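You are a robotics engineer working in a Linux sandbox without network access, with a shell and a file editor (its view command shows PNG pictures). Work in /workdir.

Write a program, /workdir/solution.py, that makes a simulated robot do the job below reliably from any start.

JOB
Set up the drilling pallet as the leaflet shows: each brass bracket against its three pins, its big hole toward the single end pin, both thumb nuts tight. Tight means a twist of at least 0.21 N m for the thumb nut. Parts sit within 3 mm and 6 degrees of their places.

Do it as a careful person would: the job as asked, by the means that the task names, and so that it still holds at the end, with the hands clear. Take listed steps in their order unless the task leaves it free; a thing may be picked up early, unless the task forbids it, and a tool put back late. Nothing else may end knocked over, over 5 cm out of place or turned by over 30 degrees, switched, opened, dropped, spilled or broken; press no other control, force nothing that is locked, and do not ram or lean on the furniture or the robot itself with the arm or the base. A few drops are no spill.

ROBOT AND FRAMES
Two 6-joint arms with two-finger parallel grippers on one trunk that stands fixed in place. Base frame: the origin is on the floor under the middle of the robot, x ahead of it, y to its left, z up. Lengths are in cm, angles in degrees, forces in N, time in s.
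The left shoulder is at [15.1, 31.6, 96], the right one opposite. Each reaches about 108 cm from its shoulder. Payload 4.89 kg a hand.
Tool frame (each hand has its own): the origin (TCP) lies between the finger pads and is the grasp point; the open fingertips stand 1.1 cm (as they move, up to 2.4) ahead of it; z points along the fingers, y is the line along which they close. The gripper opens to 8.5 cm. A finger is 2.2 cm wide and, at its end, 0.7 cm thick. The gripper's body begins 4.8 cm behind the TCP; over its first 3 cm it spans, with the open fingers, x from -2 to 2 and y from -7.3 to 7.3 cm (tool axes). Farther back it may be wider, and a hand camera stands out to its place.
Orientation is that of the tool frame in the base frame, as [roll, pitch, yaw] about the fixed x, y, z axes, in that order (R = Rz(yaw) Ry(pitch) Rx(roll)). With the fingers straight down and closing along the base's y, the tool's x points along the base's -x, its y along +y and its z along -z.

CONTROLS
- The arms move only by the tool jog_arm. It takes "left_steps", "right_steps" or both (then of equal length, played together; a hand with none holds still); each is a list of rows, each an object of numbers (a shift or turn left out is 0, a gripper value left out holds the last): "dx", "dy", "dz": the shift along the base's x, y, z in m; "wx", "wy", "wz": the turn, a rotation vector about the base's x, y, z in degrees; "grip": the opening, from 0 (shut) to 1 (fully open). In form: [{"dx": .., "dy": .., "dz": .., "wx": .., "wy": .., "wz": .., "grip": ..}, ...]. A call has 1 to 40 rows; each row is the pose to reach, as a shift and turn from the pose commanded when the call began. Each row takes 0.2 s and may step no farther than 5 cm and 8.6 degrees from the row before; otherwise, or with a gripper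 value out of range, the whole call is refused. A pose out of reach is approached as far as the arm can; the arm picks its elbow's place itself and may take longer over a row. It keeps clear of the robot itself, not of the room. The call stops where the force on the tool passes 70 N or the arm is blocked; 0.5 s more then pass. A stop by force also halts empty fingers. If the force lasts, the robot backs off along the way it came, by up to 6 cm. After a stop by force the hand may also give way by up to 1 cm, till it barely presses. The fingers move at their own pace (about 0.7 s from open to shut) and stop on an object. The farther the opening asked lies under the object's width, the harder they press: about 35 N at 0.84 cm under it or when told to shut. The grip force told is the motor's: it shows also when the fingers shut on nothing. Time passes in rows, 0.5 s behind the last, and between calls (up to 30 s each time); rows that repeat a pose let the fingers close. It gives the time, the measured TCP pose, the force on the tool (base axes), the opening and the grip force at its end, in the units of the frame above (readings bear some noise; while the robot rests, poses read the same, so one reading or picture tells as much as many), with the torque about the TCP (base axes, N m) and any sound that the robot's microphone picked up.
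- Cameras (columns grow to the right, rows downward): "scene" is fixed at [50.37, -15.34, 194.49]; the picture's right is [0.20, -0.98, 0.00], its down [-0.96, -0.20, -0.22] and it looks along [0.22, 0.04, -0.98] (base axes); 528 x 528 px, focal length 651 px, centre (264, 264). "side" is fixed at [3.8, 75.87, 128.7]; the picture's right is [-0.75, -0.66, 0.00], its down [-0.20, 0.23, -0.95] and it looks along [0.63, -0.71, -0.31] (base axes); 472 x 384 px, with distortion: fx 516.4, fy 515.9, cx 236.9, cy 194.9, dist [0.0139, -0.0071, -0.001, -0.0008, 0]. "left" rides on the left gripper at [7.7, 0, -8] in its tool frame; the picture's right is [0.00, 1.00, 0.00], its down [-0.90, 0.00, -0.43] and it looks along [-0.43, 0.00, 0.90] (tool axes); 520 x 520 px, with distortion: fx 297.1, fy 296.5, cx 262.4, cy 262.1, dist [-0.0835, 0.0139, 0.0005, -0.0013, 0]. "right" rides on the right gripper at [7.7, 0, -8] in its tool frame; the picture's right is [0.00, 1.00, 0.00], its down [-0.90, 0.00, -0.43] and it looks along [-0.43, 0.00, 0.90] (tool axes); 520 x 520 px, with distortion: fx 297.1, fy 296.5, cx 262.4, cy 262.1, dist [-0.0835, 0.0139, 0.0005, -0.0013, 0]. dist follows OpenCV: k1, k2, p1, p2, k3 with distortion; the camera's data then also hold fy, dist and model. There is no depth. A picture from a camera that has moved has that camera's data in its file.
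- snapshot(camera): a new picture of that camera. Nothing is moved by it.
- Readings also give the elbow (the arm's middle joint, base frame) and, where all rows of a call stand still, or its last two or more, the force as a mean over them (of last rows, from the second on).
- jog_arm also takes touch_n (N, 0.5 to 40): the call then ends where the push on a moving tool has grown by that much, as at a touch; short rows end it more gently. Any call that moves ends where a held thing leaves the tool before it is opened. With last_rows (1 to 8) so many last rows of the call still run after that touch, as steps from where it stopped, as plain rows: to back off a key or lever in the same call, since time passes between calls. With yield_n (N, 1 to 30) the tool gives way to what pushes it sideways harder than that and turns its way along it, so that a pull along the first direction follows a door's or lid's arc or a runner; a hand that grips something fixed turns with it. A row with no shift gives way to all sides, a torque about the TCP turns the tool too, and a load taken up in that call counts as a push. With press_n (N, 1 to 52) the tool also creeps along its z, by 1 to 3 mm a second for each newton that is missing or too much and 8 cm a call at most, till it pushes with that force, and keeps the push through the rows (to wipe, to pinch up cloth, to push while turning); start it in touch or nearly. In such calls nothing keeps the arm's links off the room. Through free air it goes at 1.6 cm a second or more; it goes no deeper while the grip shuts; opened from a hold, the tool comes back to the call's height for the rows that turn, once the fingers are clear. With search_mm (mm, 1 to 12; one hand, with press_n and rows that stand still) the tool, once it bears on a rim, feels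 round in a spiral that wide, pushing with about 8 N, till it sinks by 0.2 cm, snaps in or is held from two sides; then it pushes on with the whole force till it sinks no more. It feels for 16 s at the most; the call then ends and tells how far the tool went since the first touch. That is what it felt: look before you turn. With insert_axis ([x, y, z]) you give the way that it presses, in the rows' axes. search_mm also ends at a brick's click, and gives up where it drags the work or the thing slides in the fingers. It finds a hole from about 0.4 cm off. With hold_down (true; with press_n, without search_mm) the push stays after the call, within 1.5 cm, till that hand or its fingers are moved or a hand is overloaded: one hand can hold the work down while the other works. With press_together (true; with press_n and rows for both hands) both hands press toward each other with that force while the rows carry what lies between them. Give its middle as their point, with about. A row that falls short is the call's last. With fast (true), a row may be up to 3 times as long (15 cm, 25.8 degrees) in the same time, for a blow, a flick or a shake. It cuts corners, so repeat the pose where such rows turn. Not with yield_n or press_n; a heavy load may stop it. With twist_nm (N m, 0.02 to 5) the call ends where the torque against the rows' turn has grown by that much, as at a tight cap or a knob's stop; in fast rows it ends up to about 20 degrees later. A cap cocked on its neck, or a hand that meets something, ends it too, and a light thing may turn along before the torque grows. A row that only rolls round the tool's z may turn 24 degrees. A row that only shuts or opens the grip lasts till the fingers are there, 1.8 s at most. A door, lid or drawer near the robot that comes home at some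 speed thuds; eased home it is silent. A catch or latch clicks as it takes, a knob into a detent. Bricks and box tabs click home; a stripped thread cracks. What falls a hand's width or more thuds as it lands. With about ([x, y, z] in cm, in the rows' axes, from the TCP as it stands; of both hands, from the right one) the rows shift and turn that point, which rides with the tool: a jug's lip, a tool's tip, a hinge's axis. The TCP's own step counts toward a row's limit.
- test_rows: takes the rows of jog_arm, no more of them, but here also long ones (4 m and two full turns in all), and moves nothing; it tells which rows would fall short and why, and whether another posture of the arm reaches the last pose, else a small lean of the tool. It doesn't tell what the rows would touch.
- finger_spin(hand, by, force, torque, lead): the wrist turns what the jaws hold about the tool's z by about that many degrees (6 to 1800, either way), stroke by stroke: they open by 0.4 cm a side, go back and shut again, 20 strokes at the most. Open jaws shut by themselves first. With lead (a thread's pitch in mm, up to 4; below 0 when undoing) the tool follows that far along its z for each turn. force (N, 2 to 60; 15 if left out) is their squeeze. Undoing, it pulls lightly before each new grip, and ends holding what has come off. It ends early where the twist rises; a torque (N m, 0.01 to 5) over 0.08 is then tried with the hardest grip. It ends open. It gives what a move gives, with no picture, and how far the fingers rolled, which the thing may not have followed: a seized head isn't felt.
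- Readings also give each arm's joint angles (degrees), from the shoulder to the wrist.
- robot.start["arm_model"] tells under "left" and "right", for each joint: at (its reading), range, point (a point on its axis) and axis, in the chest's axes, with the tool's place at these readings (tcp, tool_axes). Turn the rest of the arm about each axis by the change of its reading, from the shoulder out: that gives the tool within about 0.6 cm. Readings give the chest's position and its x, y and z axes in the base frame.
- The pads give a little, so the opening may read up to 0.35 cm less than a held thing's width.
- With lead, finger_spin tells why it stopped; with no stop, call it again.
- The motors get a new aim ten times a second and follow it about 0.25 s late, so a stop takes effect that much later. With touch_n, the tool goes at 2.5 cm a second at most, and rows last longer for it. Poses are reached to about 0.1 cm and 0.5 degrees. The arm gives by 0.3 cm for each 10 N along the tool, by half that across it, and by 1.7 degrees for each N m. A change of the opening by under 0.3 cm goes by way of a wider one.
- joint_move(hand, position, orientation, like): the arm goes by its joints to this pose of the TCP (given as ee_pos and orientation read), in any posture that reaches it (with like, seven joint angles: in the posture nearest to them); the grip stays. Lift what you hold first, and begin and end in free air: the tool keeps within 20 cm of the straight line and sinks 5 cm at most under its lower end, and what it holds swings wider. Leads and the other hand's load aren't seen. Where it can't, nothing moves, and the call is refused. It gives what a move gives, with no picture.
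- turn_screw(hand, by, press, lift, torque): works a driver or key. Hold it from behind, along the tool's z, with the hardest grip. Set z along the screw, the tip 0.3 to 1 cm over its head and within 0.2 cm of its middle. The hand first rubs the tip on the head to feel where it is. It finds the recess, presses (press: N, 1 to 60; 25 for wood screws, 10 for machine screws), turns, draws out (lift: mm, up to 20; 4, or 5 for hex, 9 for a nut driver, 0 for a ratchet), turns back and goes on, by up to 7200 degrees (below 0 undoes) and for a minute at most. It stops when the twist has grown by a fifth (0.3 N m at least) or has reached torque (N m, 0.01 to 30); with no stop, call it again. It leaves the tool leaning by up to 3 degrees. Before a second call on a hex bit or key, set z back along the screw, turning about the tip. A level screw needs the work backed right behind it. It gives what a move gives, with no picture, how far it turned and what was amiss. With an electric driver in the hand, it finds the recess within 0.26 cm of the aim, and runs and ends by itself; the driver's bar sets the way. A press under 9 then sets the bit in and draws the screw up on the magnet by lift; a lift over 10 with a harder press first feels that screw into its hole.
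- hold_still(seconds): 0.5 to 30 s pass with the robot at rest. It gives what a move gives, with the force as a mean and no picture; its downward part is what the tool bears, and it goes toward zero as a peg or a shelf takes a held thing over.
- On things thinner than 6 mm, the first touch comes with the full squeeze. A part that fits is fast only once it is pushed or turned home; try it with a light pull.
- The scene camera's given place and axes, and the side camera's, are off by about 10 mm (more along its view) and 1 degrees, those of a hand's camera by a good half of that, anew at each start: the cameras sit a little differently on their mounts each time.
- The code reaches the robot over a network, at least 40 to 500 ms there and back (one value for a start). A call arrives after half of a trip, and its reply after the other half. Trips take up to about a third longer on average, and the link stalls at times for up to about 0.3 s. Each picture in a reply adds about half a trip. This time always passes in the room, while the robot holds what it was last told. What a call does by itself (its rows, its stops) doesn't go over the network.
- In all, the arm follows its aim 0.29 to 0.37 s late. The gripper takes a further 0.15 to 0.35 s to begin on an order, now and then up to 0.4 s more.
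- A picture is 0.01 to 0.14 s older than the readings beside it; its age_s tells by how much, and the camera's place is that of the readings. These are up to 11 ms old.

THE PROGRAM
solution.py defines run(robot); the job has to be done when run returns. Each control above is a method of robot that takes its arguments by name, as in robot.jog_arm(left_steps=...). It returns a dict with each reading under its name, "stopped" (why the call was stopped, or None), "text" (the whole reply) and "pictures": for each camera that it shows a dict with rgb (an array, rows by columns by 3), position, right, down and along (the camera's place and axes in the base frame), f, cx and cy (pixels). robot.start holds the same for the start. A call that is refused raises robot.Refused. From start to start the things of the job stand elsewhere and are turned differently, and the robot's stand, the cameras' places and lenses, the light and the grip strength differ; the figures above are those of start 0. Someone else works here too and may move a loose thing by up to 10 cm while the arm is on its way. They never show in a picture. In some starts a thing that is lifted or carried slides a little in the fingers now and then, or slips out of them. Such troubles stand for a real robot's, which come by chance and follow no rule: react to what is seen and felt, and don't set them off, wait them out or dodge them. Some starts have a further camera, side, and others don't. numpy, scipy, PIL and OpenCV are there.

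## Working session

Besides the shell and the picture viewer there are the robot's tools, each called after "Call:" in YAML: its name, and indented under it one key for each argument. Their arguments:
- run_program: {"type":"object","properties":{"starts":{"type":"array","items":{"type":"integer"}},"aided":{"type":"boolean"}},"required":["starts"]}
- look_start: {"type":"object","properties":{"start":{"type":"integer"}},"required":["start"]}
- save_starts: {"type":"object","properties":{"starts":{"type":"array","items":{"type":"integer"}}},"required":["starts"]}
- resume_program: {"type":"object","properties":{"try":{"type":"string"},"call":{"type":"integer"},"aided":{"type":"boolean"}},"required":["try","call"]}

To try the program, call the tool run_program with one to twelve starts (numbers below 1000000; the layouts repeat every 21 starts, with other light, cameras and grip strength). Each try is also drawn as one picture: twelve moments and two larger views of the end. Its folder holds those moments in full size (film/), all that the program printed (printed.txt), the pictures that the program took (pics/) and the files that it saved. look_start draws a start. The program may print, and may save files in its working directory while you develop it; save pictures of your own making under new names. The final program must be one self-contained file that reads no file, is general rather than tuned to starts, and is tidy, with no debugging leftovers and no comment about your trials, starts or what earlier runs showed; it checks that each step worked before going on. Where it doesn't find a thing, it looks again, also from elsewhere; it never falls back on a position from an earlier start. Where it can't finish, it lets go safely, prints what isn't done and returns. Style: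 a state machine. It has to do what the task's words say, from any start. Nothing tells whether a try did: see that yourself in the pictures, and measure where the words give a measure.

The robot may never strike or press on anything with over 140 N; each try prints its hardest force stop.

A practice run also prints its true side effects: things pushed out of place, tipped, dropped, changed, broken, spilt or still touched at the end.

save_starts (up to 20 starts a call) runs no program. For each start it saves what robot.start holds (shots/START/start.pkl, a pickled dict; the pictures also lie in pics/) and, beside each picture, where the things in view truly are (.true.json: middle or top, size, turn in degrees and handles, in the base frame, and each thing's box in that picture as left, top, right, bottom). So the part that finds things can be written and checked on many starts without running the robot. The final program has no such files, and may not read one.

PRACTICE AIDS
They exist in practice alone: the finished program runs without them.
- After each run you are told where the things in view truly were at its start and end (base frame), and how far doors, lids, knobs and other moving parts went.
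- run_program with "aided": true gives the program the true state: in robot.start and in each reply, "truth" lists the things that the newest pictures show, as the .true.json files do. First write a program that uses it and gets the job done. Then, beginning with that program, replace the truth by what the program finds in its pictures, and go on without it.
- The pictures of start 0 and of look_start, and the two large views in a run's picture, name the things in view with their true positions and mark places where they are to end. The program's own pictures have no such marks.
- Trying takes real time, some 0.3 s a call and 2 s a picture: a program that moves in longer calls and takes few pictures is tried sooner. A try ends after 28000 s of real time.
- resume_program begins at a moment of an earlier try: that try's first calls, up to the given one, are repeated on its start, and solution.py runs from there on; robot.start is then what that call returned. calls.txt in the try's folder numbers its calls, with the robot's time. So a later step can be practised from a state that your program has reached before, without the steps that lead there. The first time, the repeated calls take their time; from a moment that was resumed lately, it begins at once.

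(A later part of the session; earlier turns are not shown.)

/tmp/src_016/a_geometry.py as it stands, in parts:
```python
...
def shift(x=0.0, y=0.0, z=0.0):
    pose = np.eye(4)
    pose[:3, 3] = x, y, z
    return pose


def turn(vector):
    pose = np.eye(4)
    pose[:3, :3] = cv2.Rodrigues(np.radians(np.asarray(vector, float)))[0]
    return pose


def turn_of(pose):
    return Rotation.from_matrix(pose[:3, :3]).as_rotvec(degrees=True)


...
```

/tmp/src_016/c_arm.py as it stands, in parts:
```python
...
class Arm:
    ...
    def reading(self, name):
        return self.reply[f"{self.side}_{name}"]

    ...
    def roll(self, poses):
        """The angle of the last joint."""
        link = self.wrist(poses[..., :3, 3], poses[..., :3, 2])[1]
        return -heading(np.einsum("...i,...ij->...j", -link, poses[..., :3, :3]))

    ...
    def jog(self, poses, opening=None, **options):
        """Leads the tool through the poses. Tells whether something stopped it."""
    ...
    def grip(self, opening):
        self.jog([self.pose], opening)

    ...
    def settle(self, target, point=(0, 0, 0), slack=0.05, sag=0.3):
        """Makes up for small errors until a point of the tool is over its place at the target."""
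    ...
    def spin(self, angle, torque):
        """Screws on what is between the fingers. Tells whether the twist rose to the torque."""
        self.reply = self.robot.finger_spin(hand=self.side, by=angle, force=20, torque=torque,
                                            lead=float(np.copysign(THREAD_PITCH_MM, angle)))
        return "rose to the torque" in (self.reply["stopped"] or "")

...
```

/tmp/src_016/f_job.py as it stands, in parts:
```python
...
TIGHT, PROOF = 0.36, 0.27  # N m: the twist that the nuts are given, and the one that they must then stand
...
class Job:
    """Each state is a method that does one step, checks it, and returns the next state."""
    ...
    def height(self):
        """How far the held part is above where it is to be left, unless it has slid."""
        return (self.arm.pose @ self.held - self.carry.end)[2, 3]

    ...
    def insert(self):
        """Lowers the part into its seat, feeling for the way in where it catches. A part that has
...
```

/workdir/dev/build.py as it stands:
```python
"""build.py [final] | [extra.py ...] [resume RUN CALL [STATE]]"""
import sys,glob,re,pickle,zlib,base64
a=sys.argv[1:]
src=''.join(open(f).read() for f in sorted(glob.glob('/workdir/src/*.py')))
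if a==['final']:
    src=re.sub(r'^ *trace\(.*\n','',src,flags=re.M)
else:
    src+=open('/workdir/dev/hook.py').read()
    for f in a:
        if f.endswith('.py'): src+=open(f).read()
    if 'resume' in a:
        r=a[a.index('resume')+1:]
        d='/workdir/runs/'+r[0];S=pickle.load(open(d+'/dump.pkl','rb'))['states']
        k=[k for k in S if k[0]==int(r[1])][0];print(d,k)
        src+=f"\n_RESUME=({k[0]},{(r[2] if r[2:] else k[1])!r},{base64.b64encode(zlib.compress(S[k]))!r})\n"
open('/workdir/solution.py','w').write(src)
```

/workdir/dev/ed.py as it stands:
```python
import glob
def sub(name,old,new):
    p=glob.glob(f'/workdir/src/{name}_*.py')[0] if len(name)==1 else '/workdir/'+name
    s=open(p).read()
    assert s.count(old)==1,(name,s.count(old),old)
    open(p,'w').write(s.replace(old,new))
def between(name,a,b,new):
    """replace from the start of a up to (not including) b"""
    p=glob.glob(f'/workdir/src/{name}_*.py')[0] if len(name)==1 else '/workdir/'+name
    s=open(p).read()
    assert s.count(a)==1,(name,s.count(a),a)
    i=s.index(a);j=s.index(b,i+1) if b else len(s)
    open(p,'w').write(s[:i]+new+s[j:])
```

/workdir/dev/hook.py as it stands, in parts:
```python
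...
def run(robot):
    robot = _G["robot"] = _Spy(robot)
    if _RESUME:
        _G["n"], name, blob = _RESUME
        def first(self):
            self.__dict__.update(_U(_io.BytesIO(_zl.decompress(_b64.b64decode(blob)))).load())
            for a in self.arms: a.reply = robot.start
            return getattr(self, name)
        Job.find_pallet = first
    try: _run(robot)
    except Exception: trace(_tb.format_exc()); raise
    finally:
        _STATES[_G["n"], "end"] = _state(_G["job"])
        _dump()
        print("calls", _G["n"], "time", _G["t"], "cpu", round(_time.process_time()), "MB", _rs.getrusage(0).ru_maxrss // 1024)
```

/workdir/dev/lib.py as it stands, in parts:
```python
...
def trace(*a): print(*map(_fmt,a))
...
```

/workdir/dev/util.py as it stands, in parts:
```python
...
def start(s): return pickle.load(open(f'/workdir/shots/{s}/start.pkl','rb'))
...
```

View /workdir/runs/016_start10/film.png

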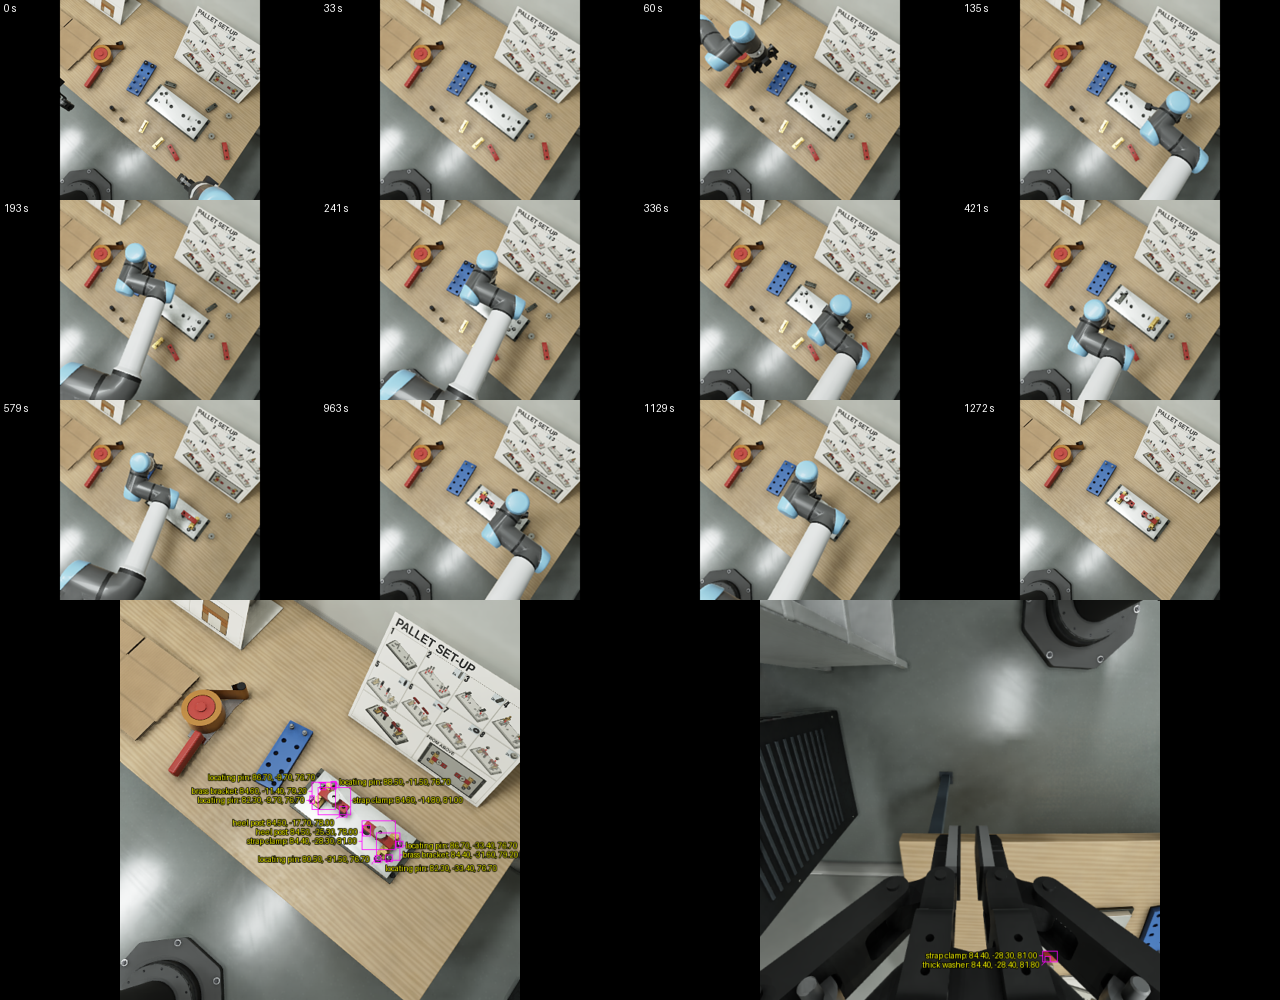

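```bash
cd /workdir; for d in runs/014_* runs/016_*; do echo "$d"; grep -a '\.fing' $d/log.txt | sed 's/.*by: \([-0-9]*\),.*torque: \([0-9.]*\),.*} \[[^ ]* [^ ]* \([0-9.]*\)\].* o \([0-9.]*\) \(.*\){fingers rolled: \([-0-9.]*\), strokes: \([0-9]*\).*/\6\/\7 z\3 \5/; s/the twist at the wrist rose to the torque asked for/TQ/' | tr '\n' '|'; echo; done; sed -n 284,299p runs/016_start10/calls.txt | cut -c1-400
```

```text
runs/014_start17
268 698s   .fing r 0 {'hand': 'right', 'by': 900, 'force': 20, 'torque': 0.36, 'lead': 1.25} [89.48 -18.33 85.58] F [0.50 0.60 0.10] T [0.04 -0.01 0.00] o 4.44  {'fingers rolled': 900.0, 'strokes': 7}|272 768s   .fing r 0 {'hand': 'right', 'by': 900, 'force': 20, 'torque': 0.36, 'lead': 1.25} [89.47 -18.32 85.27] F [0.20 0.80 -0.90] T [0.00 -0.01 0.00] o 4.45  {'fingers rolled': 900.0, 'strokes': 7}|276 821s   .fing r 0 {'hand': 'right', 'by': 900, 'force': 20, 'torque': 0.36, 'lead': 1.25} [89.46 -18.36 85.19] F [0.80 -0.10 -0.70] T [0.00 -0.01 0.04] o 4.37 TQ {'fingers rolled': 417.0, 'strokes': 6}|277 834s   .fing r 0 {'hand': 'right', 'by': 90, 'force': 20, 'torque': 0.27, 'lead': 1.25} [89.46 -18.37 85.17] F [1.00 0.70 -0.50] T [-0.01 0.03 -0.05] o 4.47 TQ {'fingers rolled': 0.0, 'strokes': 2}|402 1406s   .fing r 0 {'hand': 'right', 'by': 900, 'force': 20, 'torque': 0.36, 'lead': 1.25} [89.37 -18.23 86.77] F [0.60 0.10 -0.10] T [-0.03 0.00 -0.04] o 4.47  {'fingers rolled': 900.0, 'strokes': 7}|406 1426s   .fing r 0 {'hand': 'right', 'by': 900, 'force': 20, 'torque': 0.36, 'lead': 1.25} [89.51 -18.36 85.69] F [-0.50 -0.30 -0.50] T [0.01 0.02 0.01] o 4.50 TQ {'fingers rolled': 34.0, 'strokes': 2}|407 1439s   .fing r 0 {'hand': 'right', 'by': 90, 'force': 20, 'torque': 0.27, 'lead': 1.25} [89.48 -18.33 85.70] F [0.70 0.40 -0.20] T [-0.03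 0.04 0.00] o 4.54 TQ {'fingers rolled': 0.0, 'strokes': 2}|414 1522s   .fing r 0 {'hand': 'right', 'by': -1800, 'force': 20, 'torque': 0.72, 'lead': -1.25} [89.50 -18.33 85.83] F [0.20 0.10 0.20] T [-0.01 0.03 0.00] o 4.45  {'fingers rolled': -880.0, 'strokes': 6}|415 1587s   .fing r 0 {'hand': 'right', 'by': -1800, 'force': 20, 'torque': 0.72, 'lead': -1.25} [89.50 -18.31 86.12] F [-0.30 0.20 -0.30] T [-0.01 -0.01 0.04] o 4.45  {'fingers rolled': -720.0, 'strokes': 5}|
runs/014_start20
237 708s   .fing r 0 {'hand': 'right', 'by': 900, 'force': 20, 'torque': 0.36, 'lead': 1.25} [89.51 -18.34 85.50] F [0.40 0.30 0.40] T [-0.01 -0.04 -0.04] o 4.43  {'fingers rolled': 900.0, 'strokes': 7}|241 778s   .fing r 0 {'hand': 'right', 'by': 900, 'force': 20, 'torque': 0.36, 'lead': 1.25} [89.49 -18.32 85.15] F [-0.10 0.50 0.00] T [0.02 0.04 0.01] o 4.44  {'fingers rolled': 900.0, 'strokes': 7}|244 820s   .fing r 0 {'hand': 'right', 'by': 900, 'force': 20, 'torque': 0.36, 'lead': 1.25} [89.48 -18.34 84.89] F [-1.00 -0.80 0.10] T [0.02 0.00 -0.03] o 4.41 TQ {'fingers rolled': 394.0, 'strokes': 5}|245 833s   .fing r 0 {'hand': 'right', 'by': 90, 'force': 20, 'torque': 0.27, 'lead': 1.25} [89.48 -18.34 84.87] F [-0.20 -0.50 0.10] T [0.00 -0.03 -0.01] o 4.41 TQ {'fingers rolled': 0.0, 'strokes': 2}|261 928s   .fing r 0 {'hand': 'right', 'by': 900, 'force': 20, 'torque': 0.36, 'lead': 1.25} [89.32 -4.80 85.03] F [1.20 -0.30 -0.10] T [0.01 0.00 -0.01] o 4.40  {'fingers rolled': 900.0, 'strokes': 7}|265 996s   .fing r 0 {'hand': 'right', 'by': 900, 'force': 20, 'torque': 0.36, 'lead': 1.25} [89.35 -4.77 84.65] F [0.60 0.40 0.20] T [0.01 0.00 -0.03] o 4.41  {'fingers rolled': 900.0, 'strokes': 7}|269 1050s   .fing r 0 {'hand': 'right', 'by': 900, 'force': 20, 'torque': 0.36, 'lead': 1.25}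 [89.23 -4.77 84.88] F [-0.10 -0.20 -0.50] T [0.02 0.01 -0.01] o 4.41 TQ {'fingers rolled': 398.0, 'strokes': 6}|270 1063s   .fing r 0 {'hand': 'right', 'by': 90, 'force': 20, 'torque': 0.27, 'lead': 1.25} [89.22 -4.82 84.88] F [-0.60 -0.10 -0.20] T [0.02 -0.03 0.04] o 4.50 TQ {'fingers rolled': 0.0, 'strokes': 2}|
runs/014_start4
292 786s   .fing r 0 {'hand': 'right', 'by': 900, 'force': 20, 'torque': 0.36, 'lead': 1.25} [84.43 -23.33 85.59] F [-0.40 0.40 0.50] T [0.02 0.02 -0.02] o 4.48  {'fingers rolled': 900.0, 'strokes': 7}|296 859s   .fing r 0 {'hand': 'right', 'by': 900, 'force': 20, 'torque': 0.36, 'lead': 1.25} [84.50 -23.28 85.20] F [-0.70 0.40 0.20] T [0.03 -0.02 -0.03] o 4.50  {'fingers rolled': 900.0, 'strokes': 7}|300 903s   .fing r 0 {'hand': 'right', 'by': 900, 'force': 20, 'torque': 0.36, 'lead': 1.25} [84.49 -23.33 85.16] F [0.00 0.20 0.00] T [0.00 0.01 0.02] o 4.54 TQ {'fingers rolled': 375.0, 'strokes': 5}|301 916s   .fing r 0 {'hand': 'right', 'by': 90, 'force': 20, 'torque': 0.27, 'lead': 1.25} [84.49 -23.33 85.17] F [-0.60 0.20 0.70] T [0.03 -0.01 0.01] o 4.44 TQ {'fingers rolled': 0.0, 'strokes': 2}|319 1010s   .fing r 0 {'hand': 'right', 'by': 900, 'force': 20, 'torque': 0.36, 'lead': 1.25} [84.48 -9.76 85.35] F [0.00 -0.80 0.70] T [0.02 -0.01 0.01] o 4.39  {'fingers rolled': 900.0, 'strokes': 7}|324 1082s   .fing r 0 {'hand': 'right', 'by': 900, 'force': 20, 'torque': 0.36, 'lead': 1.25} [84.50 -9.71 85.08] F [-1.20 -0.80 0.70] T [-0.02 0.00 0.04] o 4.39  {'fingers rolled': 900.0, 'strokes': 7}|327 1125s   .fing r 0 {'hand': 'right', 'by': 900, 'force': 20, 'torque': 0.36, 'lead': 1.25} [84.50 -9.72 84.87] F [0.20 0.20 0.40] T [0.01 -0.02 -0.03] o 4.38 TQ {'fingers rolled': 375.0, 'strokes': 5}|328 1138s   .fing r 0 {'hand': 'right', 'by': 90, 'force':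 20, 'torque': 0.27, 'lead': 1.25} [84.50 -9.73 84.86] F [-0.60 0.20 0.10] T [0.04 -0.02 -0.01] o 4.38 TQ {'fingers rolled': 0.0, 'strokes': 2}|
runs/014_start7
260 728s   .fing r 0 {'hand': 'right', 'by': 900, 'force': 20, 'torque': 0.36, 'lead': 1.25} [89.45 -18.31 85.48] F [0.10 0.50 0.10] T [-0.03 0.02 0.03] o 4.51  {'fingers rolled': 900.0, 'strokes': 7}|264 800s   .fing r 0 {'hand': 'right', 'by': 900, 'force': 20, 'torque': 0.36, 'lead': 1.25} [89.50 -18.35 85.24] F [-0.10 0.40 0.20] T [0.02 0.02 -0.01] o 4.50  {'fingers rolled': 900.0, 'strokes': 7}|269 846s   .fing r 0 {'hand': 'right', 'by': 900, 'force': 20, 'torque': 0.36, 'lead': 1.25} [89.49 -18.30 85.14] F [-0.10 -0.10 0.10] T [-0.02 -0.03 -0.04] o 4.58 TQ {'fingers rolled': 390.0, 'strokes': 5}|270 860s   .fing r 0 {'hand': 'right', 'by': 90, 'force': 20, 'torque': 0.27, 'lead': 1.25} [89.49 -18.30 85.14] F [0.40 0.70 0.40] T [-0.03 0.00 -0.03] o 4.44 TQ {'fingers rolled': 0.0, 'strokes': 2}|288 956s   .fing r 0 {'hand': 'right', 'by': 900, 'force': 20, 'torque': 0.36, 'lead': 1.25} [89.29 -4.75 85.02] F [-0.30 0.80 -0.10] T [-0.02 0.00 0.00] o 4.47  {'fingers rolled': 900.0, 'strokes': 7}|292 1025s   .fing r 0 {'hand': 'right', 'by': 900, 'force': 20, 'torque': 0.36, 'lead': 1.25} [89.41 -4.73 84.64] F [0.10 0.50 -0.60] T [-0.01 -0.03 0.01] o 4.42  {'fingers rolled': 900.0, 'strokes': 7}|296 1069s   .fing r 0 {'hand': 'right', 'by': 900, 'force': 20, 'torque': 0.36, 'lead': 1.25} [89.24 -4.74 84.80] F [0.00 0.20 -0.10] T [-0.02 -0.04 0.03] o 4.35 TQ {'fingers rolled': 374.0, 'strokes': 5}|297 1082s   .fing r 0 {'hand': 'right', 'by': 90, 'force': 20, 'torque': 0.27, 'lead': 1.25} [89.32 -4.72 84.81] F [0.70 -0.10 -0.80] T [0.02 0.03 0.02] o 4.43 TQ {'fingers rolled': 0.0, 'strokes': 2}|
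runs/016_start10
278 727s   .fing r 0 {'hand': 'right', 'by': 900, 'force': 20, 'torque': 0.36, 'lead': 1.25} [84.37 -28.32 85.15] F [-0.40 -0.70 -0.90] T [-0.02 -0.01 0.04] o 4.40  {'fingers rolled': 900.0, 'strokes': 7}|282 799s   .fing r 0 {'hand': 'right', 'by': 900, 'force': 20, 'torque': 0.36, 'lead': 1.25} [84.40 -28.33 84.83] F [-0.10 -0.50 -0.50] T [0.01 0.01 -0.02] o 4.39  {'fingers rolled': 900.0, 'strokes': 7}|286 896s   .fing r 0 {'hand': 'right', 'by': 900, 'force': 20, 'torque': 0.36, 'lead': 1.25} [84.36 -28.32 84.66] F [0.10 0.50 0.40] T [0.00 0.02 -0.02] o 4.44  {'fingers rolled': 821.0, 'strokes': 10}|290 963s   .fing r 0 {'hand': 'right', 'by': 900, 'force': 20, 'torque': 0.36, 'lead': 1.25} [84.34 -28.36 85.33] F [0.60 -0.10 -0.50] T [-0.03 0.01 0.01] o 4.54  {'fingers rolled': 691.0, 'strokes': 6}|296 1018s   .fing r 0 {'hand': 'right', 'by': 900, 'force': 20, 'torque': 0.36, 'lead': 1.25} [84.34 -28.32 85.36] F [-0.40 0.50 -0.20] T [-0.02 -0.07 -0.01] o 4.47 TQ {'fingers rolled': 378.0, 'strokes': 5}|297 1034s   .fing r 0 {'hand': 'right', 'by': 90, 'force': 20, 'torque': 0.27, 'lead': 1.25} [84.31 -28.32 85.46] F [-0.10 0.00 -0.70] T [0.02 0.01 -0.03] o 4.47 TQ {'fingers rolled': 53.0, 'strokes': 2}|315 1129s   .fing r 0 {'hand': 'right', 'by': 900, 'force': 20, 'torque': 0.36, 'lead': 1.25} [84.45 -14.73 85.39] F [0.10 0.00 0.80] T [0.02 0.01 0.02] o 4.45  {'fingers rolled': 900.0, 'strokes': 7}|319 1199s   .fing r 0 {'hand': 'right', 'by': 900, 'force': 20, 'torque': 0.36, 'lead': 1.25} [84.49 -14.74 85.20] F [0.40 0.20 0.30] T [0.01 0.01 0.01] o 4.44  {'fingers rolled': 900.0, 'strokes': 7}|324 1245s   .fing r 0 {'hand': 'right', 'by': 900, 'force': 20, 'torque': 0.36, 'lead': 1.25} [84.51 -14.76 85.14] F [-0.40 0.00 0.40] T [-0.01 -0.01 -0.02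] o 4.48 TQ {'fingers rolled': 403.0, 'strokes': 5}|325 1260s   .fing r 0 {'hand': 'right', 'by': 90, 'force': 20, 'torque': 0.27, 'lead': 1.25} [84.49 -14.75 85.13] F [-0.60 -0.30 0.40] T [0.01 0.01 0.01] o 4.48 TQ {'fingers rolled': 26.0, 'strokes': 2}|
runs/016_start11
270 711s   .fing r 0 {'hand': 'right', 'by': 900, 'force': 20, 'torque': 0.36, 'lead': 1.25} [84.49 -18.36 85.44] F [0.60 -0.60 -1.10] T [0.03 0.03 -0.01] o 4.45  {'fingers rolled': 900.0, 'strokes': 7}|273 778s   .fing r 0 {'hand': 'right', 'by': 900, 'force': 20, 'torque': 0.36, 'lead': 1.25} [84.51 -18.37 85.25] F [0.10 0.80 0.10] T [-0.01 -0.02 -0.01] o 4.48  {'fingers rolled': 900.0, 'strokes': 7}|277 833s   .fing r 0 {'hand': 'right', 'by': 900, 'force': 20, 'torque': 0.36, 'lead': 1.25} [84.48 -18.33 85.20] F [-0.30 0.20 -0.80] T [-0.02 -0.01 0.00] o 4.37 TQ {'fingers rolled': 387.0, 'strokes': 6}|278 847s   .fing r 0 {'hand': 'right', 'by': 90, 'force': 20, 'torque': 0.27, 'lead': 1.25} [84.47 -18.31 85.20] F [0.70 -0.20 -0.80] T [-0.04 0.01 0.02] o 4.56 TQ {'fingers rolled': 16.0, 'strokes': 2}|295 941s   .fing r 0 {'hand': 'right', 'by': 900, 'force': 20, 'torque': 0.36, 'lead': 1.25} [84.41 -4.76 85.03] F [1.00 0.20 -1.00] T [0.03 0.04 0.02] o 4.47  {'fingers rolled': 900.0, 'strokes': 7}|299 1010s   .fing r 0 {'hand': 'right', 'by': 900, 'force': 20, 'torque': 0.36, 'lead': 1.25} [84.41 -4.77 84.79] F [-0.10 -0.10 -0.40] T [-0.02 0.02 -0.02] o 4.39  {'fingers rolled': 900.0, 'strokes': 7}|303 1064s   .fing r 0 {'hand': 'right', 'by': 900, 'force': 20, 'torque': 0.36, 'lead': 1.25} [84.38 -4.68 84.80] F [-0.10 0.50 -0.10] T [-0.01 0.01 -0.01] o 4.39 TQ {'fingers rolled': 377.0, 'strokes': 6}|304 1078s   .fing r 0 {'hand': 'right', 'by': 90, 'force': 20, 'torque': 0.27, 'lead': 1.25} [84.41 -4.72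 84.79] F [0.70 -0.30 0.30] T [-0.03 0.01 0.03] o 4.54 TQ {'fingers rolled': 19.0, 'strokes': 2}|
runs/016_start12
314 840s   .fing r 0 {'hand': 'right', 'by': 900, 'force': 20, 'torque': 0.36, 'lead': 1.25} [84.50 -23.32 85.46] F [-0.40 0.10 0.30] T [0.03 -0.01 0.01] o 4.41  {'fingers rolled': 900.0, 'strokes': 7}|318 907s   .fing r 0 {'hand': 'right', 'by': 900, 'force': 20, 'torque': 0.36, 'lead': 1.25} [84.56 -23.33 85.03] F [-0.70 0.30 0.70] T [0.01 0.01 0.04] o 4.40  {'fingers rolled': 900.0, 'strokes': 7}|321 948s   .fing r 0 {'hand': 'right', 'by': 900, 'force': 20, 'torque': 0.36, 'lead': 1.25} [84.55 -23.29 84.89] F [0.10 -0.60 0.00] T [-0.02 -0.01 0.00] o 4.40 TQ {'fingers rolled': 380.0, 'strokes': 5}|322 961s   .fing r 0 {'hand': 'right', 'by': 90, 'force': 20, 'torque': 0.27, 'lead': 1.25} [84.56 -23.30 84.88] F [-0.50 -0.70 -1.30] T [0.02 -0.01 0.01] o 4.40 TQ {'fingers rolled': 0.0, 'strokes': 2}|339 1055s   .fing r 0 {'hand': 'right', 'by': 900, 'force': 20, 'torque': 0.36, 'lead': 1.25} [84.43 -9.75 85.25] F [-0.30 -0.90 -0.20] T [0.03 -0.01 -0.01] o 4.47  {'fingers rolled': 900.0, 'strokes': 7}|343 1122s   .fing r 0 {'hand': 'right', 'by': 900, 'force': 20, 'torque': 0.36, 'lead': 1.25} [84.41 -9.76 84.82] F [0.10 0.40 0.10] T [0.02 0.03 0.01] o 4.38  {'fingers rolled': 900.0, 'strokes': 7}|347 1164s   .fing r 0 {'hand': 'right', 'by': 900, 'force': 20, 'torque': 0.36, 'lead': 1.25} [84.37 -9.71 84.88] F [0.20 -0.30 0.50] T [0.02 0.01 0.00] o 4.45 TQ {'fingers rolled': 379.0, 'strokes': 5}|348 1176s   .fing r 0 {'hand': 'right', 'by': 90, 'force': 20, 'torque': 0.27, 'lead': 1.25} [84.38 -9.73 84.88] F [0.10 0.30 -0.70] T [0.00 -0.04 0.02] o 4.41 TQ {'fingers rolled': 0.0, 'strokes': 2}|
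runs/016_start14
299 782s   .fing r 0 {'hand': 'right', 'by': 900, 'force': 20, 'torque': 0.36, 'lead': 1.25} [84.53 -23.32 85.49] F [-0.20 -0.30 0.70] T [0.02 -0.01 0.01] o 4.47  {'fingers rolled': 900.0, 'strokes': 7}|303 855s   .fing r 0 {'hand': 'right', 'by': 900, 'force': 20, 'torque': 0.36, 'lead': 1.25} [84.55 -23.29 85.21] F [0.40 -0.80 -0.10] T [0.00 -0.01 -0.01] o 4.49  {'fingers rolled': 900.0, 'strokes': 7}|307 900s   .fing r 0 {'hand': 'right', 'by': 900, 'force': 20, 'torque': 0.36, 'lead': 1.25} [84.47 -23.33 85.13] F [0.70 0.00 1.90] T [-0.02 0.02 0.00] o 4.55 TQ {'fingers rolled': 375.0, 'strokes': 5}|308 914s   .fing r 0 {'hand': 'right', 'by': 90, 'force': 20, 'torque': 0.27, 'lead': 1.25} [84.48 -23.33 85.13] F [0.70 0.20 -0.20] T [-0.01 0.00 0.01] o 4.41 TQ {'fingers rolled': 0.0, 'strokes': 2}|328 1014s   .fing r 0 {'hand': 'right', 'by': 900, 'force': 20, 'torque': 0.36, 'lead': 1.25} [84.50 -9.74 85.45] F [0.60 0.30 0.00] T [0.02 0.01 -0.04] o 4.45  {'fingers rolled': 900.0, 'strokes': 7}|332 1084s   .fing r 0 {'hand': 'right', 'by': 900, 'force': 20, 'torque': 0.36, 'lead': 1.25} [84.50 -9.69 85.27] F [-0.40 0.30 -0.10] T [0.00 0.01 -0.04] o 4.46  {'fingers rolled': 900.0, 'strokes': 7}|336 1128s   .fing r 0 {'hand': 'right', 'by': 900, 'force': 20, 'torque': 0.36, 'lead': 1.25} [84.52 -9.72 85.10] F [0.10 -0.40 0.00] T [0.01 0.01 0.00] o 4.46 TQ {'fingers rolled': 400.0, 'strokes': 5}|337 1141s   .fing r 0 {'hand': 'right', 'by': 90, 'force': 20, 'torque': 0.27, 'lead': 1.25} [84.52 -9.71 85.09] F [0.00 -0.20 0.60] T [-0.01 -0.01 -0.02] o 4.46 TQ {'fingers rolled': 0.0, 'strokes': 2}|
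runs/016_start9
294 764s   .fing r 0 {'hand': 'right', 'by': 900, 'force': 20, 'torque': 0.36, 'lead': 1.25} [84.52 -28.31 85.37] F [0.00 0.20 -0.20] T [-0.03 0.03 0.00] o 4.43  {'fingers rolled': 900.0, 'strokes': 7}|297 832s   .fing r 0 {'hand': 'right', 'by': 900, 'force': 20, 'torque': 0.36, 'lead': 1.25} [84.56 -28.31 85.03] F [0.20 -0.80 -0.40] T [-0.02 0.00 -0.01] o 4.41  {'fingers rolled': 900.0, 'strokes': 7}|301 874s   .fing r 0 {'hand': 'right', 'by': 900, 'force': 20, 'torque': 0.36, 'lead': 1.25} [84.53 -28.28 85.15] F [-0.20 0.20 -0.10] T [0.01 0.01 0.02] o 4.42 TQ {'fingers rolled': 404.0, 'strokes': 5}|302 886s   .fing r 0 {'hand': 'right', 'by': 90, 'force': 20, 'torque': 0.27, 'lead': 1.25} [84.53 -28.29 85.14] F [0.50 0.10 -0.50] T [-0.01 -0.01 -0.04] o 4.42 TQ {'fingers rolled': 0.0, 'strokes': 2}|319 978s   .fing r 0 {'hand': 'right', 'by': 900, 'force': 20, 'torque': 0.36, 'lead': 1.25} [84.40 -14.73 85.31] F [-0.90 -0.10 0.20] T [0.01 -0.02 -0.01] o 4.40  {'fingers rolled': 900.0, 'strokes': 7}|323 1046s   .fing r 0 {'hand': 'right', 'by': 900, 'force': 20, 'torque': 0.36, 'lead': 1.25} [84.31 -14.74 84.96] F [-0.50 -0.80 0.40] T [-0.01 -0.02 -0.01] o 4.41  {'fingers rolled': 900.0, 'strokes': 7}|327 1088s   .fing r 0 {'hand': 'right', 'by': 900, 'force': 20, 'torque': 0.36, 'lead': 1.25} [84.36 -14.72 84.88] F [-0.40 0.70 0.40] T [-0.02 -0.02 0.03] o 4.43 TQ {'fingers rolled': 388.0, 'strokes': 5}|328 1101s   .fing r 0 {'hand': 'right', 'by': 90, 'force': 20, 'torque': 0.27, 'lead': 1.25} [84.36 -14.74 84.86] F [0.20 -0.70 0.40] T [-0.02 0.01 0.03] o 4.43 TQ {'fingers rolled': 0.0, 'strokes': 2}|
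284 801.4 s jog_arm
285 802.8 s jog_arm
286 895.8 s finger_spin
287 898.0 s jog_arm
288 900.3 s jog_arm
289 901.8 s jog_arm
290 963.0 s finger_spin
291 967.8 s jog_arm
292 969.0 s jog_arm
293 970.2 s jog_arm
294 972.3 s jog_arm
295 973.7 s jog_arm
296 1017.5 s finger_spin
297 1033.9 s finger_spin
298 1035.3 s jog_arm
299 1036.9 s jog_arm
```

```bash
cd /workdir; cat > dev/x_twist.py <<'EOF'


def _twist(self):
    arm = self.arm
    def say(): trace("TEXT", " | ".join(l for l in arm.reply["text"].splitlines() if not l.startswith(("left", "right", "chest"))))
    def centre(h):
        arm.grip(4.4)
        arm.settle(shift(z=h) @ self.carry.end @ self.carry.grasp, slack=0.08, sag=0.1)
    def measure(h):
        centre(h); arm.grip(0); arm.jog([arm.pose] * 4, 0)
        trace("MEASURE h", self.height(), "open", arm.opening, "force", arm.reading("grasp_force"), "roll", arm.roll(arm.pose))
        out = []
        for k in range(10):
            arm.jog([arm.pose @ turn(4 * Z)] * 8, 0)
            out.append(arm.reading("ft_torque")[2])
        trace("TORQUES", out, "open", arm.opening)
        for tq in (0.24, 0.3, 0.36, 0.45):
            centre(h); arm.grip(0)
            p = arm.pose
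            arm.jog([p @ turn(2 * k * Z) for k in range(1, 21)], 0, twist_nm=tq)
            trace("TWIST", tq, "turned", turn_of(inv(p) @ arm.pose)[2], arm.reading("ft_torque")[2], arm.reply["stopped"])
    arm.jog([arm.pose] * 3, press_n=5)
    arm.spin(900, TIGHT); say()
    measure(0.25)
    for tq in (0.27, 0.27, 0.24, 0.31):
        centre(0.25); arm.spin(90, tq); say()
    measure(-0.1)
    return None
Job.tighten = _twist
EOF
python3 dev/build.py dev/x_twist.py resume 016_start10 284
```

```text
/workdir/runs/016_start10 (284, 'tighten')
```

Call:
resume_program:
  try: "016_start10"
  call: 284

```text
start 10: the program crashed; ended at 801 s after 0 calls; force stops 0; side effects: strap nut is still touched; picture: runs/017_start10/film.png
truly, at the start (base frame, cm): locating pin middle [79.2, 5.1, 76.3], turned -81.0 degrees; locating pin middle [82.9, 5.7, 76.3], turned -81.0 degrees; locating pin middle [86.7, 6.3, 76.3], turned -81.0 degrees; heel post middle [63.8, -3.2, 77.1], turned -174.0 degrees; rest block middle [94.1, -9.9, 74.6], turned -163.0 degrees; brass bracket middle [68.2, -13.1, 75.8], turned -79.0 degrees; strap clamp middle [67.4, -32.4, 74.6], turned 68.0 degrees; thick washer middle [95.1, 7.7, 76.8], turned -81.0 degrees; locating pin middle [79.8, 1.1, 76.3], turned -81.0 degrees; locating pin middle [83.6, 1.8, 76.3], turned -81.0 degrees; locating pin middle [87.3, 2.4, 76.3], turned -81.0 degrees; heel post middle [65.1, 4.4, 77.1], turned 146.0 degrees; rest block middle [97.1, -34.0, 74.6], turned 72.0 degrees; brass bracket middle [66.3, -23.9, 75.8], turned -98.0 degrees; strap clamp middle [83.7, -51.4, 74.6], turned -136.0 degrees; thick washer middle [95.7, 3.8, 76.8], turned -81.0 degrees
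truly, at the end (base frame, cm): locating pin middle [88.5, -11.5, 76.7], turned -106.0 degrees; locating pin middle [86.7, -9.7, 76.7], turned -180.0 degrees; locating pin middle [82.3, -9.7, 76.7], turned -135.0 degrees; heel post middle [84.5, -25.3, 78.1], turned -129.0 degrees; rest block middle [84.5, -11.5, 76.8], turned -90.0 degrees; brass bracket middle [84.6, -11.4, 79.2], turned -90.0 degrees; strap clamp middle [84.6, -14.8, 81.0], turned -90.0 degrees; thick washer middle [84.5, -14.8, 81.8], turned -99.0 degrees; locating pin middle [86.7, -33.4, 76.7], turned -180.0 degrees; locating pin middle [82.3, -33.4, 76.7], turned -27.0 degrees; locating pin middle [80.5, -31.5, 76.7], turned -120.0 degrees; heel post middle [84.5, -17.7, 78.1], turned -169.0 degrees; rest block middle [84.5, -31.5, 76.8], turned -90.0 degrees; brass bracket middle [84.4, -31.6, 79.2], turned 90.0 degrees; strap clamp middle [84.4, -28.3, 81.0], turned 90.0 degrees; thick washer middle [84.4, -28.4, 81.8], turned -112.0 degrees
Traceback (most recent call last):
  File "solution.py", line 2112, in run
    try: _run(robot)
         ~~~~^^^^^^^
  File "solution.py", line 2026, in run
    job = Job(robot)
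  File "solution.py", line 1527, in __init__
    self.arms = [Arm(robot, "right"), Arm(robot, "left")]
                 ~~~^^^^^^^^^^^^^^^^
  File "solution.py", line 858, in __init__
    self.mount = inv(self.pose) @ told_pose(robot.start["pictures"][side])
                                            ~~~~~~~~~~~~~~~~~~~~~~~^^^^^^
KeyError: 'right'

During handling of the above exception, another exception occurred:

Traceback (most recent call last):
  File "solution.py", line 2115, in run
    _STATES[_G["n"], "end"] = _state(_G["job"])
                              ~~~~~~^^^^^^^^^^^
  File "solution.py", line 2081, in _state
    d = dict(job.__dict__); d["views"] = []
             ^^^^^^^^^^^^
AttributeError: 'NoneType' object has no attribute '__dict__'. Did you mean: '__dir__'?
```

```bash
cd /workdir; python3 - <<'EOF'
import sys; sys.path.insert(0,'dev')
from ed import sub
sub('/workdir/dev/hook.py', '''        _G["n"], name, blob = _RESUME
''', '''        _G["n"], name, blob = _RESUME
        robot.start = dict(robot.start, pictures={s: dict(position=[0, 0, 0], right=X, down=Y, along=Z) for s in ("left", "right")})
        robot.start.setdefault("arm_model", {s: dict(point=[[0, 0, 0]]) for s in ("left", "right")})
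''')
EOF
python3 dev/build.py dev/x_twist.py resume 016_start10 284
```

```text
/workdir/runs/016_start10 (284, 'tighten')
Traceback (most recent call last):
  File "<stdin>", line 3, in <module>
  File "/workdir/dev/ed.py", line 4, in sub
    s=open(p).read()
      ~~~~^^^
FileNotFoundError: [Errno 2] No such file or directory: '/workdir//workdir/dev/hook.py'
```

Call:
resume_program:
  try: "016_start10"
  call: 284

```text
start 10: the program crashed; ended at 801 s after 0 calls; force stops 0; side effects: strap nut is still touched; picture: runs/018_start10/film.png
truly, at the start (base frame, cm): locating pin middle [79.2, 5.1, 76.3], turned -81.0 degrees; locating pin middle [82.9, 5.7, 76.3], turned -81.0 degrees; locating pin middle [86.7, 6.3, 76.3], turned -81.0 degrees; heel post middle [63.8, -3.2, 77.1], turned -174.0 degrees; rest block middle [94.1, -9.9, 74.6], turned -163.0 degrees; brass bracket middle [68.2, -13.1, 75.8], turned -79.0 degrees; strap clamp middle [67.4, -32.4, 74.6], turned 68.0 degrees; thick washer middle [95.1, 7.7, 76.8], turned -81.0 degrees; locating pin middle [79.8, 1.1, 76.3], turned -81.0 degrees; locating pin middle [83.6, 1.8, 76.3], turned -81.0 degrees; locating pin middle [87.3, 2.4, 76.3], turned -81.0 degrees; heel post middle [65.1, 4.4, 77.1], turned 146.0 degrees; rest block middle [97.1, -34.0, 74.6], turned 72.0 degrees; brass bracket middle [66.3, -23.9, 75.8], turned -98.0 degrees; strap clamp middle [83.7, -51.4, 74.6], turned -136.0 degrees; thick washer middle [95.7, 3.8, 76.8], turned -81.0 degrees
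truly, at the end (base frame, cm): locating pin middle [88.5, -11.5, 76.7], turned -106.0 degrees; locating pin middle [86.7, -9.7, 76.7], turned -180.0 degrees; locating pin middle [82.3, -9.7, 76.7], turned -135.0 degrees; heel post middle [84.5, -25.3, 78.1], turned -129.0 degrees; rest block middle [84.5, -11.5, 76.8], turned -90.0 degrees; brass bracket middle [84.6, -11.4, 79.2], turned -90.0 degrees; strap clamp middle [84.6, -14.8, 81.0], turned -90.0 degrees; thick washer middle [84.5, -14.8, 81.8], turned -99.0 degrees; locating pin middle [86.7, -33.4, 76.7], turned -180.0 degrees; locating pin middle [82.3, -33.4, 76.7], turned -27.0 degrees; locating pin middle [80.5, -31.5, 76.7], turned -120.0 degrees; heel post middle [84.5, -17.7, 78.1], turned -169.0 degrees; rest block middle [84.5, -31.5, 76.8], turned -90.0 degrees; brass bracket middle [84.4, -31.6, 79.2], turned 90.0 degrees; strap clamp middle [84.4, -28.3, 81.0], turned 90.0 degrees; thick washer middle [84.4, -28.4, 81.8], turned -112.0 degrees
Traceback (most recent call last):
  File "solution.py", line 2112, in run
    try: _run(robot)
         ~~~~^^^^^^^
  File "solution.py", line 2026, in run
    job = Job(robot)
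  File "solution.py", line 1527, in __init__
    self.arms = [Arm(robot, "right"), Arm(robot, "left")]
                 ~~~^^^^^^^^^^^^^^^^
  File "solution.py", line 858, in __init__
    self.mount = inv(self.pose) @ told_pose(robot.start["pictures"][side])
                                            ~~~~~~~~~~~~~~~~~~~~~~~^^^^^^
KeyError: 'right'

During handling of the above exception, another exception occurred:

Traceback (most recent call last):
  File "solution.py", line 2115, in run
    _STATES[_G["n"], "end"] = _state(_G["job"])
                              ~~~~~~^^^^^^^^^^^
  File "solution.py", line 2081, in _state
    d = dict(job.__dict__); d["views"] = []
             ^^^^^^^^^^^^
AttributeError: 'NoneType' object has no attribute '__dict__'. Did you mean: '__dir__'?
```

```bash
cd /workdir; grep -a -e TEXT -e MEASURE -e TORQUES -e TWIST -e '\.fing' -e Error runs/018_start10/log.txt | cut -c1-420
```

```text
KeyError: 'right'
```

```bash
cd /workdir; python3 - <<'EOF'
import sys; sys.path.insert(0,'dev')
from ed import sub
sub('dev/hook.py', '''        _G["n"], name, blob = _RESUME
''', '''        _G["n"], name, blob = _RESUME
        robot.start = dict(robot.start, pictures={s: dict(position=[0, 0, 0], right=X, down=Y, along=Z) for s in ("left", "right")})
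        robot.start.setdefault("arm_model", {s: dict(point=[[0, 0, 0]]) for s in ("left", "right")})
''')
EOF
python3 dev/build.py dev/x_twist.py resume 016_start10 284; grep -c 'setdefault("arm_model' solution.py
```

```text
/workdir/runs/016_start10 (284, 'tighten')
1
```

```bash
cd /workdir; ls runs | tail -3; grep -c 'setdefault("arm_model' solution.py; tail -c 100 solution.py
```

```text
016_start9
017_start10
018_start10
1
lr1T06Vb7tSXoh9BrEVorYtu97YDllDyDs/3Vr4qYOPlBG+eFS5ZSQxy1wHTuYjLozRnEr0fieMQlk0YHn5zM4v8ALoynPA==')
```

Call:
resume_program:
  try: "016_start10"
  call: 284

```text
start 10: the program crashed; ended at 1109 s after 77 calls; force stops 0; side effects: strap nut is still touched; picture: runs/019_start10/film.png
truly, at the start (base frame, cm): locating pin middle [79.2, 5.1, 76.3], turned -81.0 degrees; locating pin middle [82.9, 5.7, 76.3], turned -81.0 degrees; locating pin middle [86.7, 6.3, 76.3], turned -81.0 degrees; heel post middle [63.8, -3.2, 77.1], turned -174.0 degrees; rest block middle [94.1, -9.9, 74.6], turned -163.0 degrees; brass bracket middle [68.2, -13.1, 75.8], turned -79.0 degrees; strap clamp middle [67.4, -32.4, 74.6], turned 68.0 degrees; thick washer middle [95.1, 7.7, 76.8], turned -81.0 degrees; locating pin middle [79.8, 1.1, 76.3], turned -81.0 degrees; locating pin middle [83.6, 1.8, 76.3], turned -81.0 degrees; locating pin middle [87.3, 2.4, 76.3], turned -81.0 degrees; heel post middle [65.1, 4.4, 77.1], turned 146.0 degrees; rest block middle [97.1, -34.0, 74.6], turned 72.0 degrees; brass bracket middle [66.3, -23.9, 75.8], turned -98.0 degrees; strap clamp middle [83.7, -51.4, 74.6], turned -136.0 degrees; thick washer middle [95.7, 3.8, 76.8], turned -81.0 degrees
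truly, at the end (base frame, cm): locating pin middle [88.5, -11.5, 76.7], turned -106.0 degrees; locating pin middle [86.7, -9.7, 76.7], turned -180.0 degrees; locating pin middle [82.3, -9.7, 76.7], turned -135.0 degrees; heel post middle [84.5, -25.3, 78.0], turned -129.0 degrees; rest block middle [84.5, -11.5, 76.8], turned -90.0 degrees; brass bracket middle [84.6, -11.4, 79.2], turned -90.0 degrees; strap clamp middle [84.6, -14.8, 81.0], turned -90.0 degrees; thick washer middle [84.5, -14.8, 81.8], turned -99.0 degrees; locating pin middle [86.7, -33.4, 76.7], turned -180.0 degrees; locating pin middle [82.3, -33.4, 76.7], turned -27.0 degrees; locating pin middle [80.5, -31.5, 76.7], turned -120.0 degrees; heel post middle [84.5, -17.7, 78.1], turned -169.0 degrees; rest block middle [84.5, -31.5, 76.8], turned -90.0 degrees; brass bracket middle [84.4, -31.6, 79.2], turned 90.0 degrees; strap clamp middle [84.4, -28.3, 81.0], turned 90.0 degrees; thick washer middle [84.5, -28.4, 81.8], turned -112.0 degrees
Traceback (most recent call last):
  File "solution.py", line 2117, in run
    _STATES[_G["n"], "end"] = _state(_G["job"])
                              ~~~~~~^^^^^^^^^^^
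  File "solution.py", line 2081, in _state
    d = dict(job.__dict__); d["views"] = []
             ^^^^^^^^^^^^
AttributeError: 'NoneType' object has no attribute '__dict__'. Did you mean: '__dir__'?
```

```bash
cd /workdir; grep -a -e TEXT -e MEASURE -e TORQUES -e TWIST -e '\.fing' -e Error runs/019_start10/log.txt | sed "s/'hand': 'right', //; s/'force': 20, //; s/, 'lead': 1.25//" | cut -c1-330
```

```text
286 886s   .fing r 0 {'by': 900, 'torque': 0.36} [84.39 -28.24 84.61] F [-0.50 -0.70 -0.50] T [-0.01 0.01 -0.01] o 4.43  {'fingers rolled': 823.0, 'strokes': 9}
286 886s TEXT time: 886.2 | fingers rolled: 823.0 | strokes: 9
290 895s MEASURE h 0.19 open 3.00 force 23.70 roll 0.58
300 920s TORQUES [0.04 0.01 0.11 0.18 0.14 0.19 0.12 0.14 -0.01 -0.04] open 2.96
304 929s TWIST 0.24 turned 14.55 -0.10 stopped in row 9 (right hand): the torque grew by the amount asked; the commanded pose is now the measured one
308 937s TWIST 0.30 turned 15.84 -0.10 stopped in row 10 (right hand): the torque grew by the amount asked; the commanded pose is now the measured one
313 948s TWIST 0.36 turned 39.60 -0.01 None
317 960s TWIST 0.45 turned 40.18 -0.01 None
321 979s   .fing r 0 {'by': 90, 'torque': 0.27} [84.38 -28.36 85.15] F [0.60 -0.10 -0.30] T [0.00 -0.03 0.00] o 4.58 the twist at the wrist rose to the torque asked for {'fingers rolled': 17.0, 'strokes': 2}
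321 979s TEXT time: 979.0 | fingers rolled: 17.0 | strokes: 2 | stopped: the twist at the wrist rose to the torque asked for
324 997s   .fing r 0 {'by': 90, 'torque': 0.27} [84.36 -28.34 85.23] F [-0.50 -0.50 0.10] T [0.00 -0.01 -0.01] o 4.55 the twist at the wrist rose to the torque asked for {'fingers rolled': 15.0, 'strokes': 2}
324 997s TEXT time: 997.1 | fingers rolled: 15.0 | strokes: 2 | stopped: the twist at the wrist rose to the torque asked for
327 1015s   .fing r 0 {'by': 90, 'torque': 0.24} [84.36 -28.34 85.23] F [-0.30 0.00 0.20] T [-0.02 0.01 0.03] o 4.56 the twist at the wrist rose to the torque asked for {'fingers rolled': 15.0, 'strokes': 2}
327 1015s TEXT time: 1014.9 | fingers rolled: 15.0 | strokes: 2 | stopped: the twist at the wrist rose to the torque asked for
330 1036s   .fing r 0 {'by': 90, 'torque': 0.31} [84.33 -28.35 85.21] F [-1.20 0.40 0.30] T [-0.02 0.01 0.00] o 4.51  {'fingers rolled': 90.0, 'strokes': 3}
330 1036s TEXT time: 1036.2 | fingers rolled: 90.0 | strokes: 3
334 1044s MEASURE h -0.18 open 3.02 force 23.90 roll 0.16
344 1070s TORQUES [0.03 0.10 -0.07 0.10 0.22 0.17 0.16 0.13 0.13 -0.04] open 2.99
349 1080s TWIST 0.24 turned 19.04 -0.13 stopped in row 11 (right hand): the torque grew by the amount asked; the commanded pose is now the measured one
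353 1089s TWIST 0.30 turned 19.04 -0.11 stopped in row 11 (right hand): the torque grew by the amount asked; the commanded pose is now the measured one
357 1098s TWIST 0.36 turned 21.82 -0.08 stopped in row 12 (right hand): the torque grew by the amount asked; the commanded pose is now the measured one
361 1109s TWIST 0.45 turned 39.91 0.03 None
```

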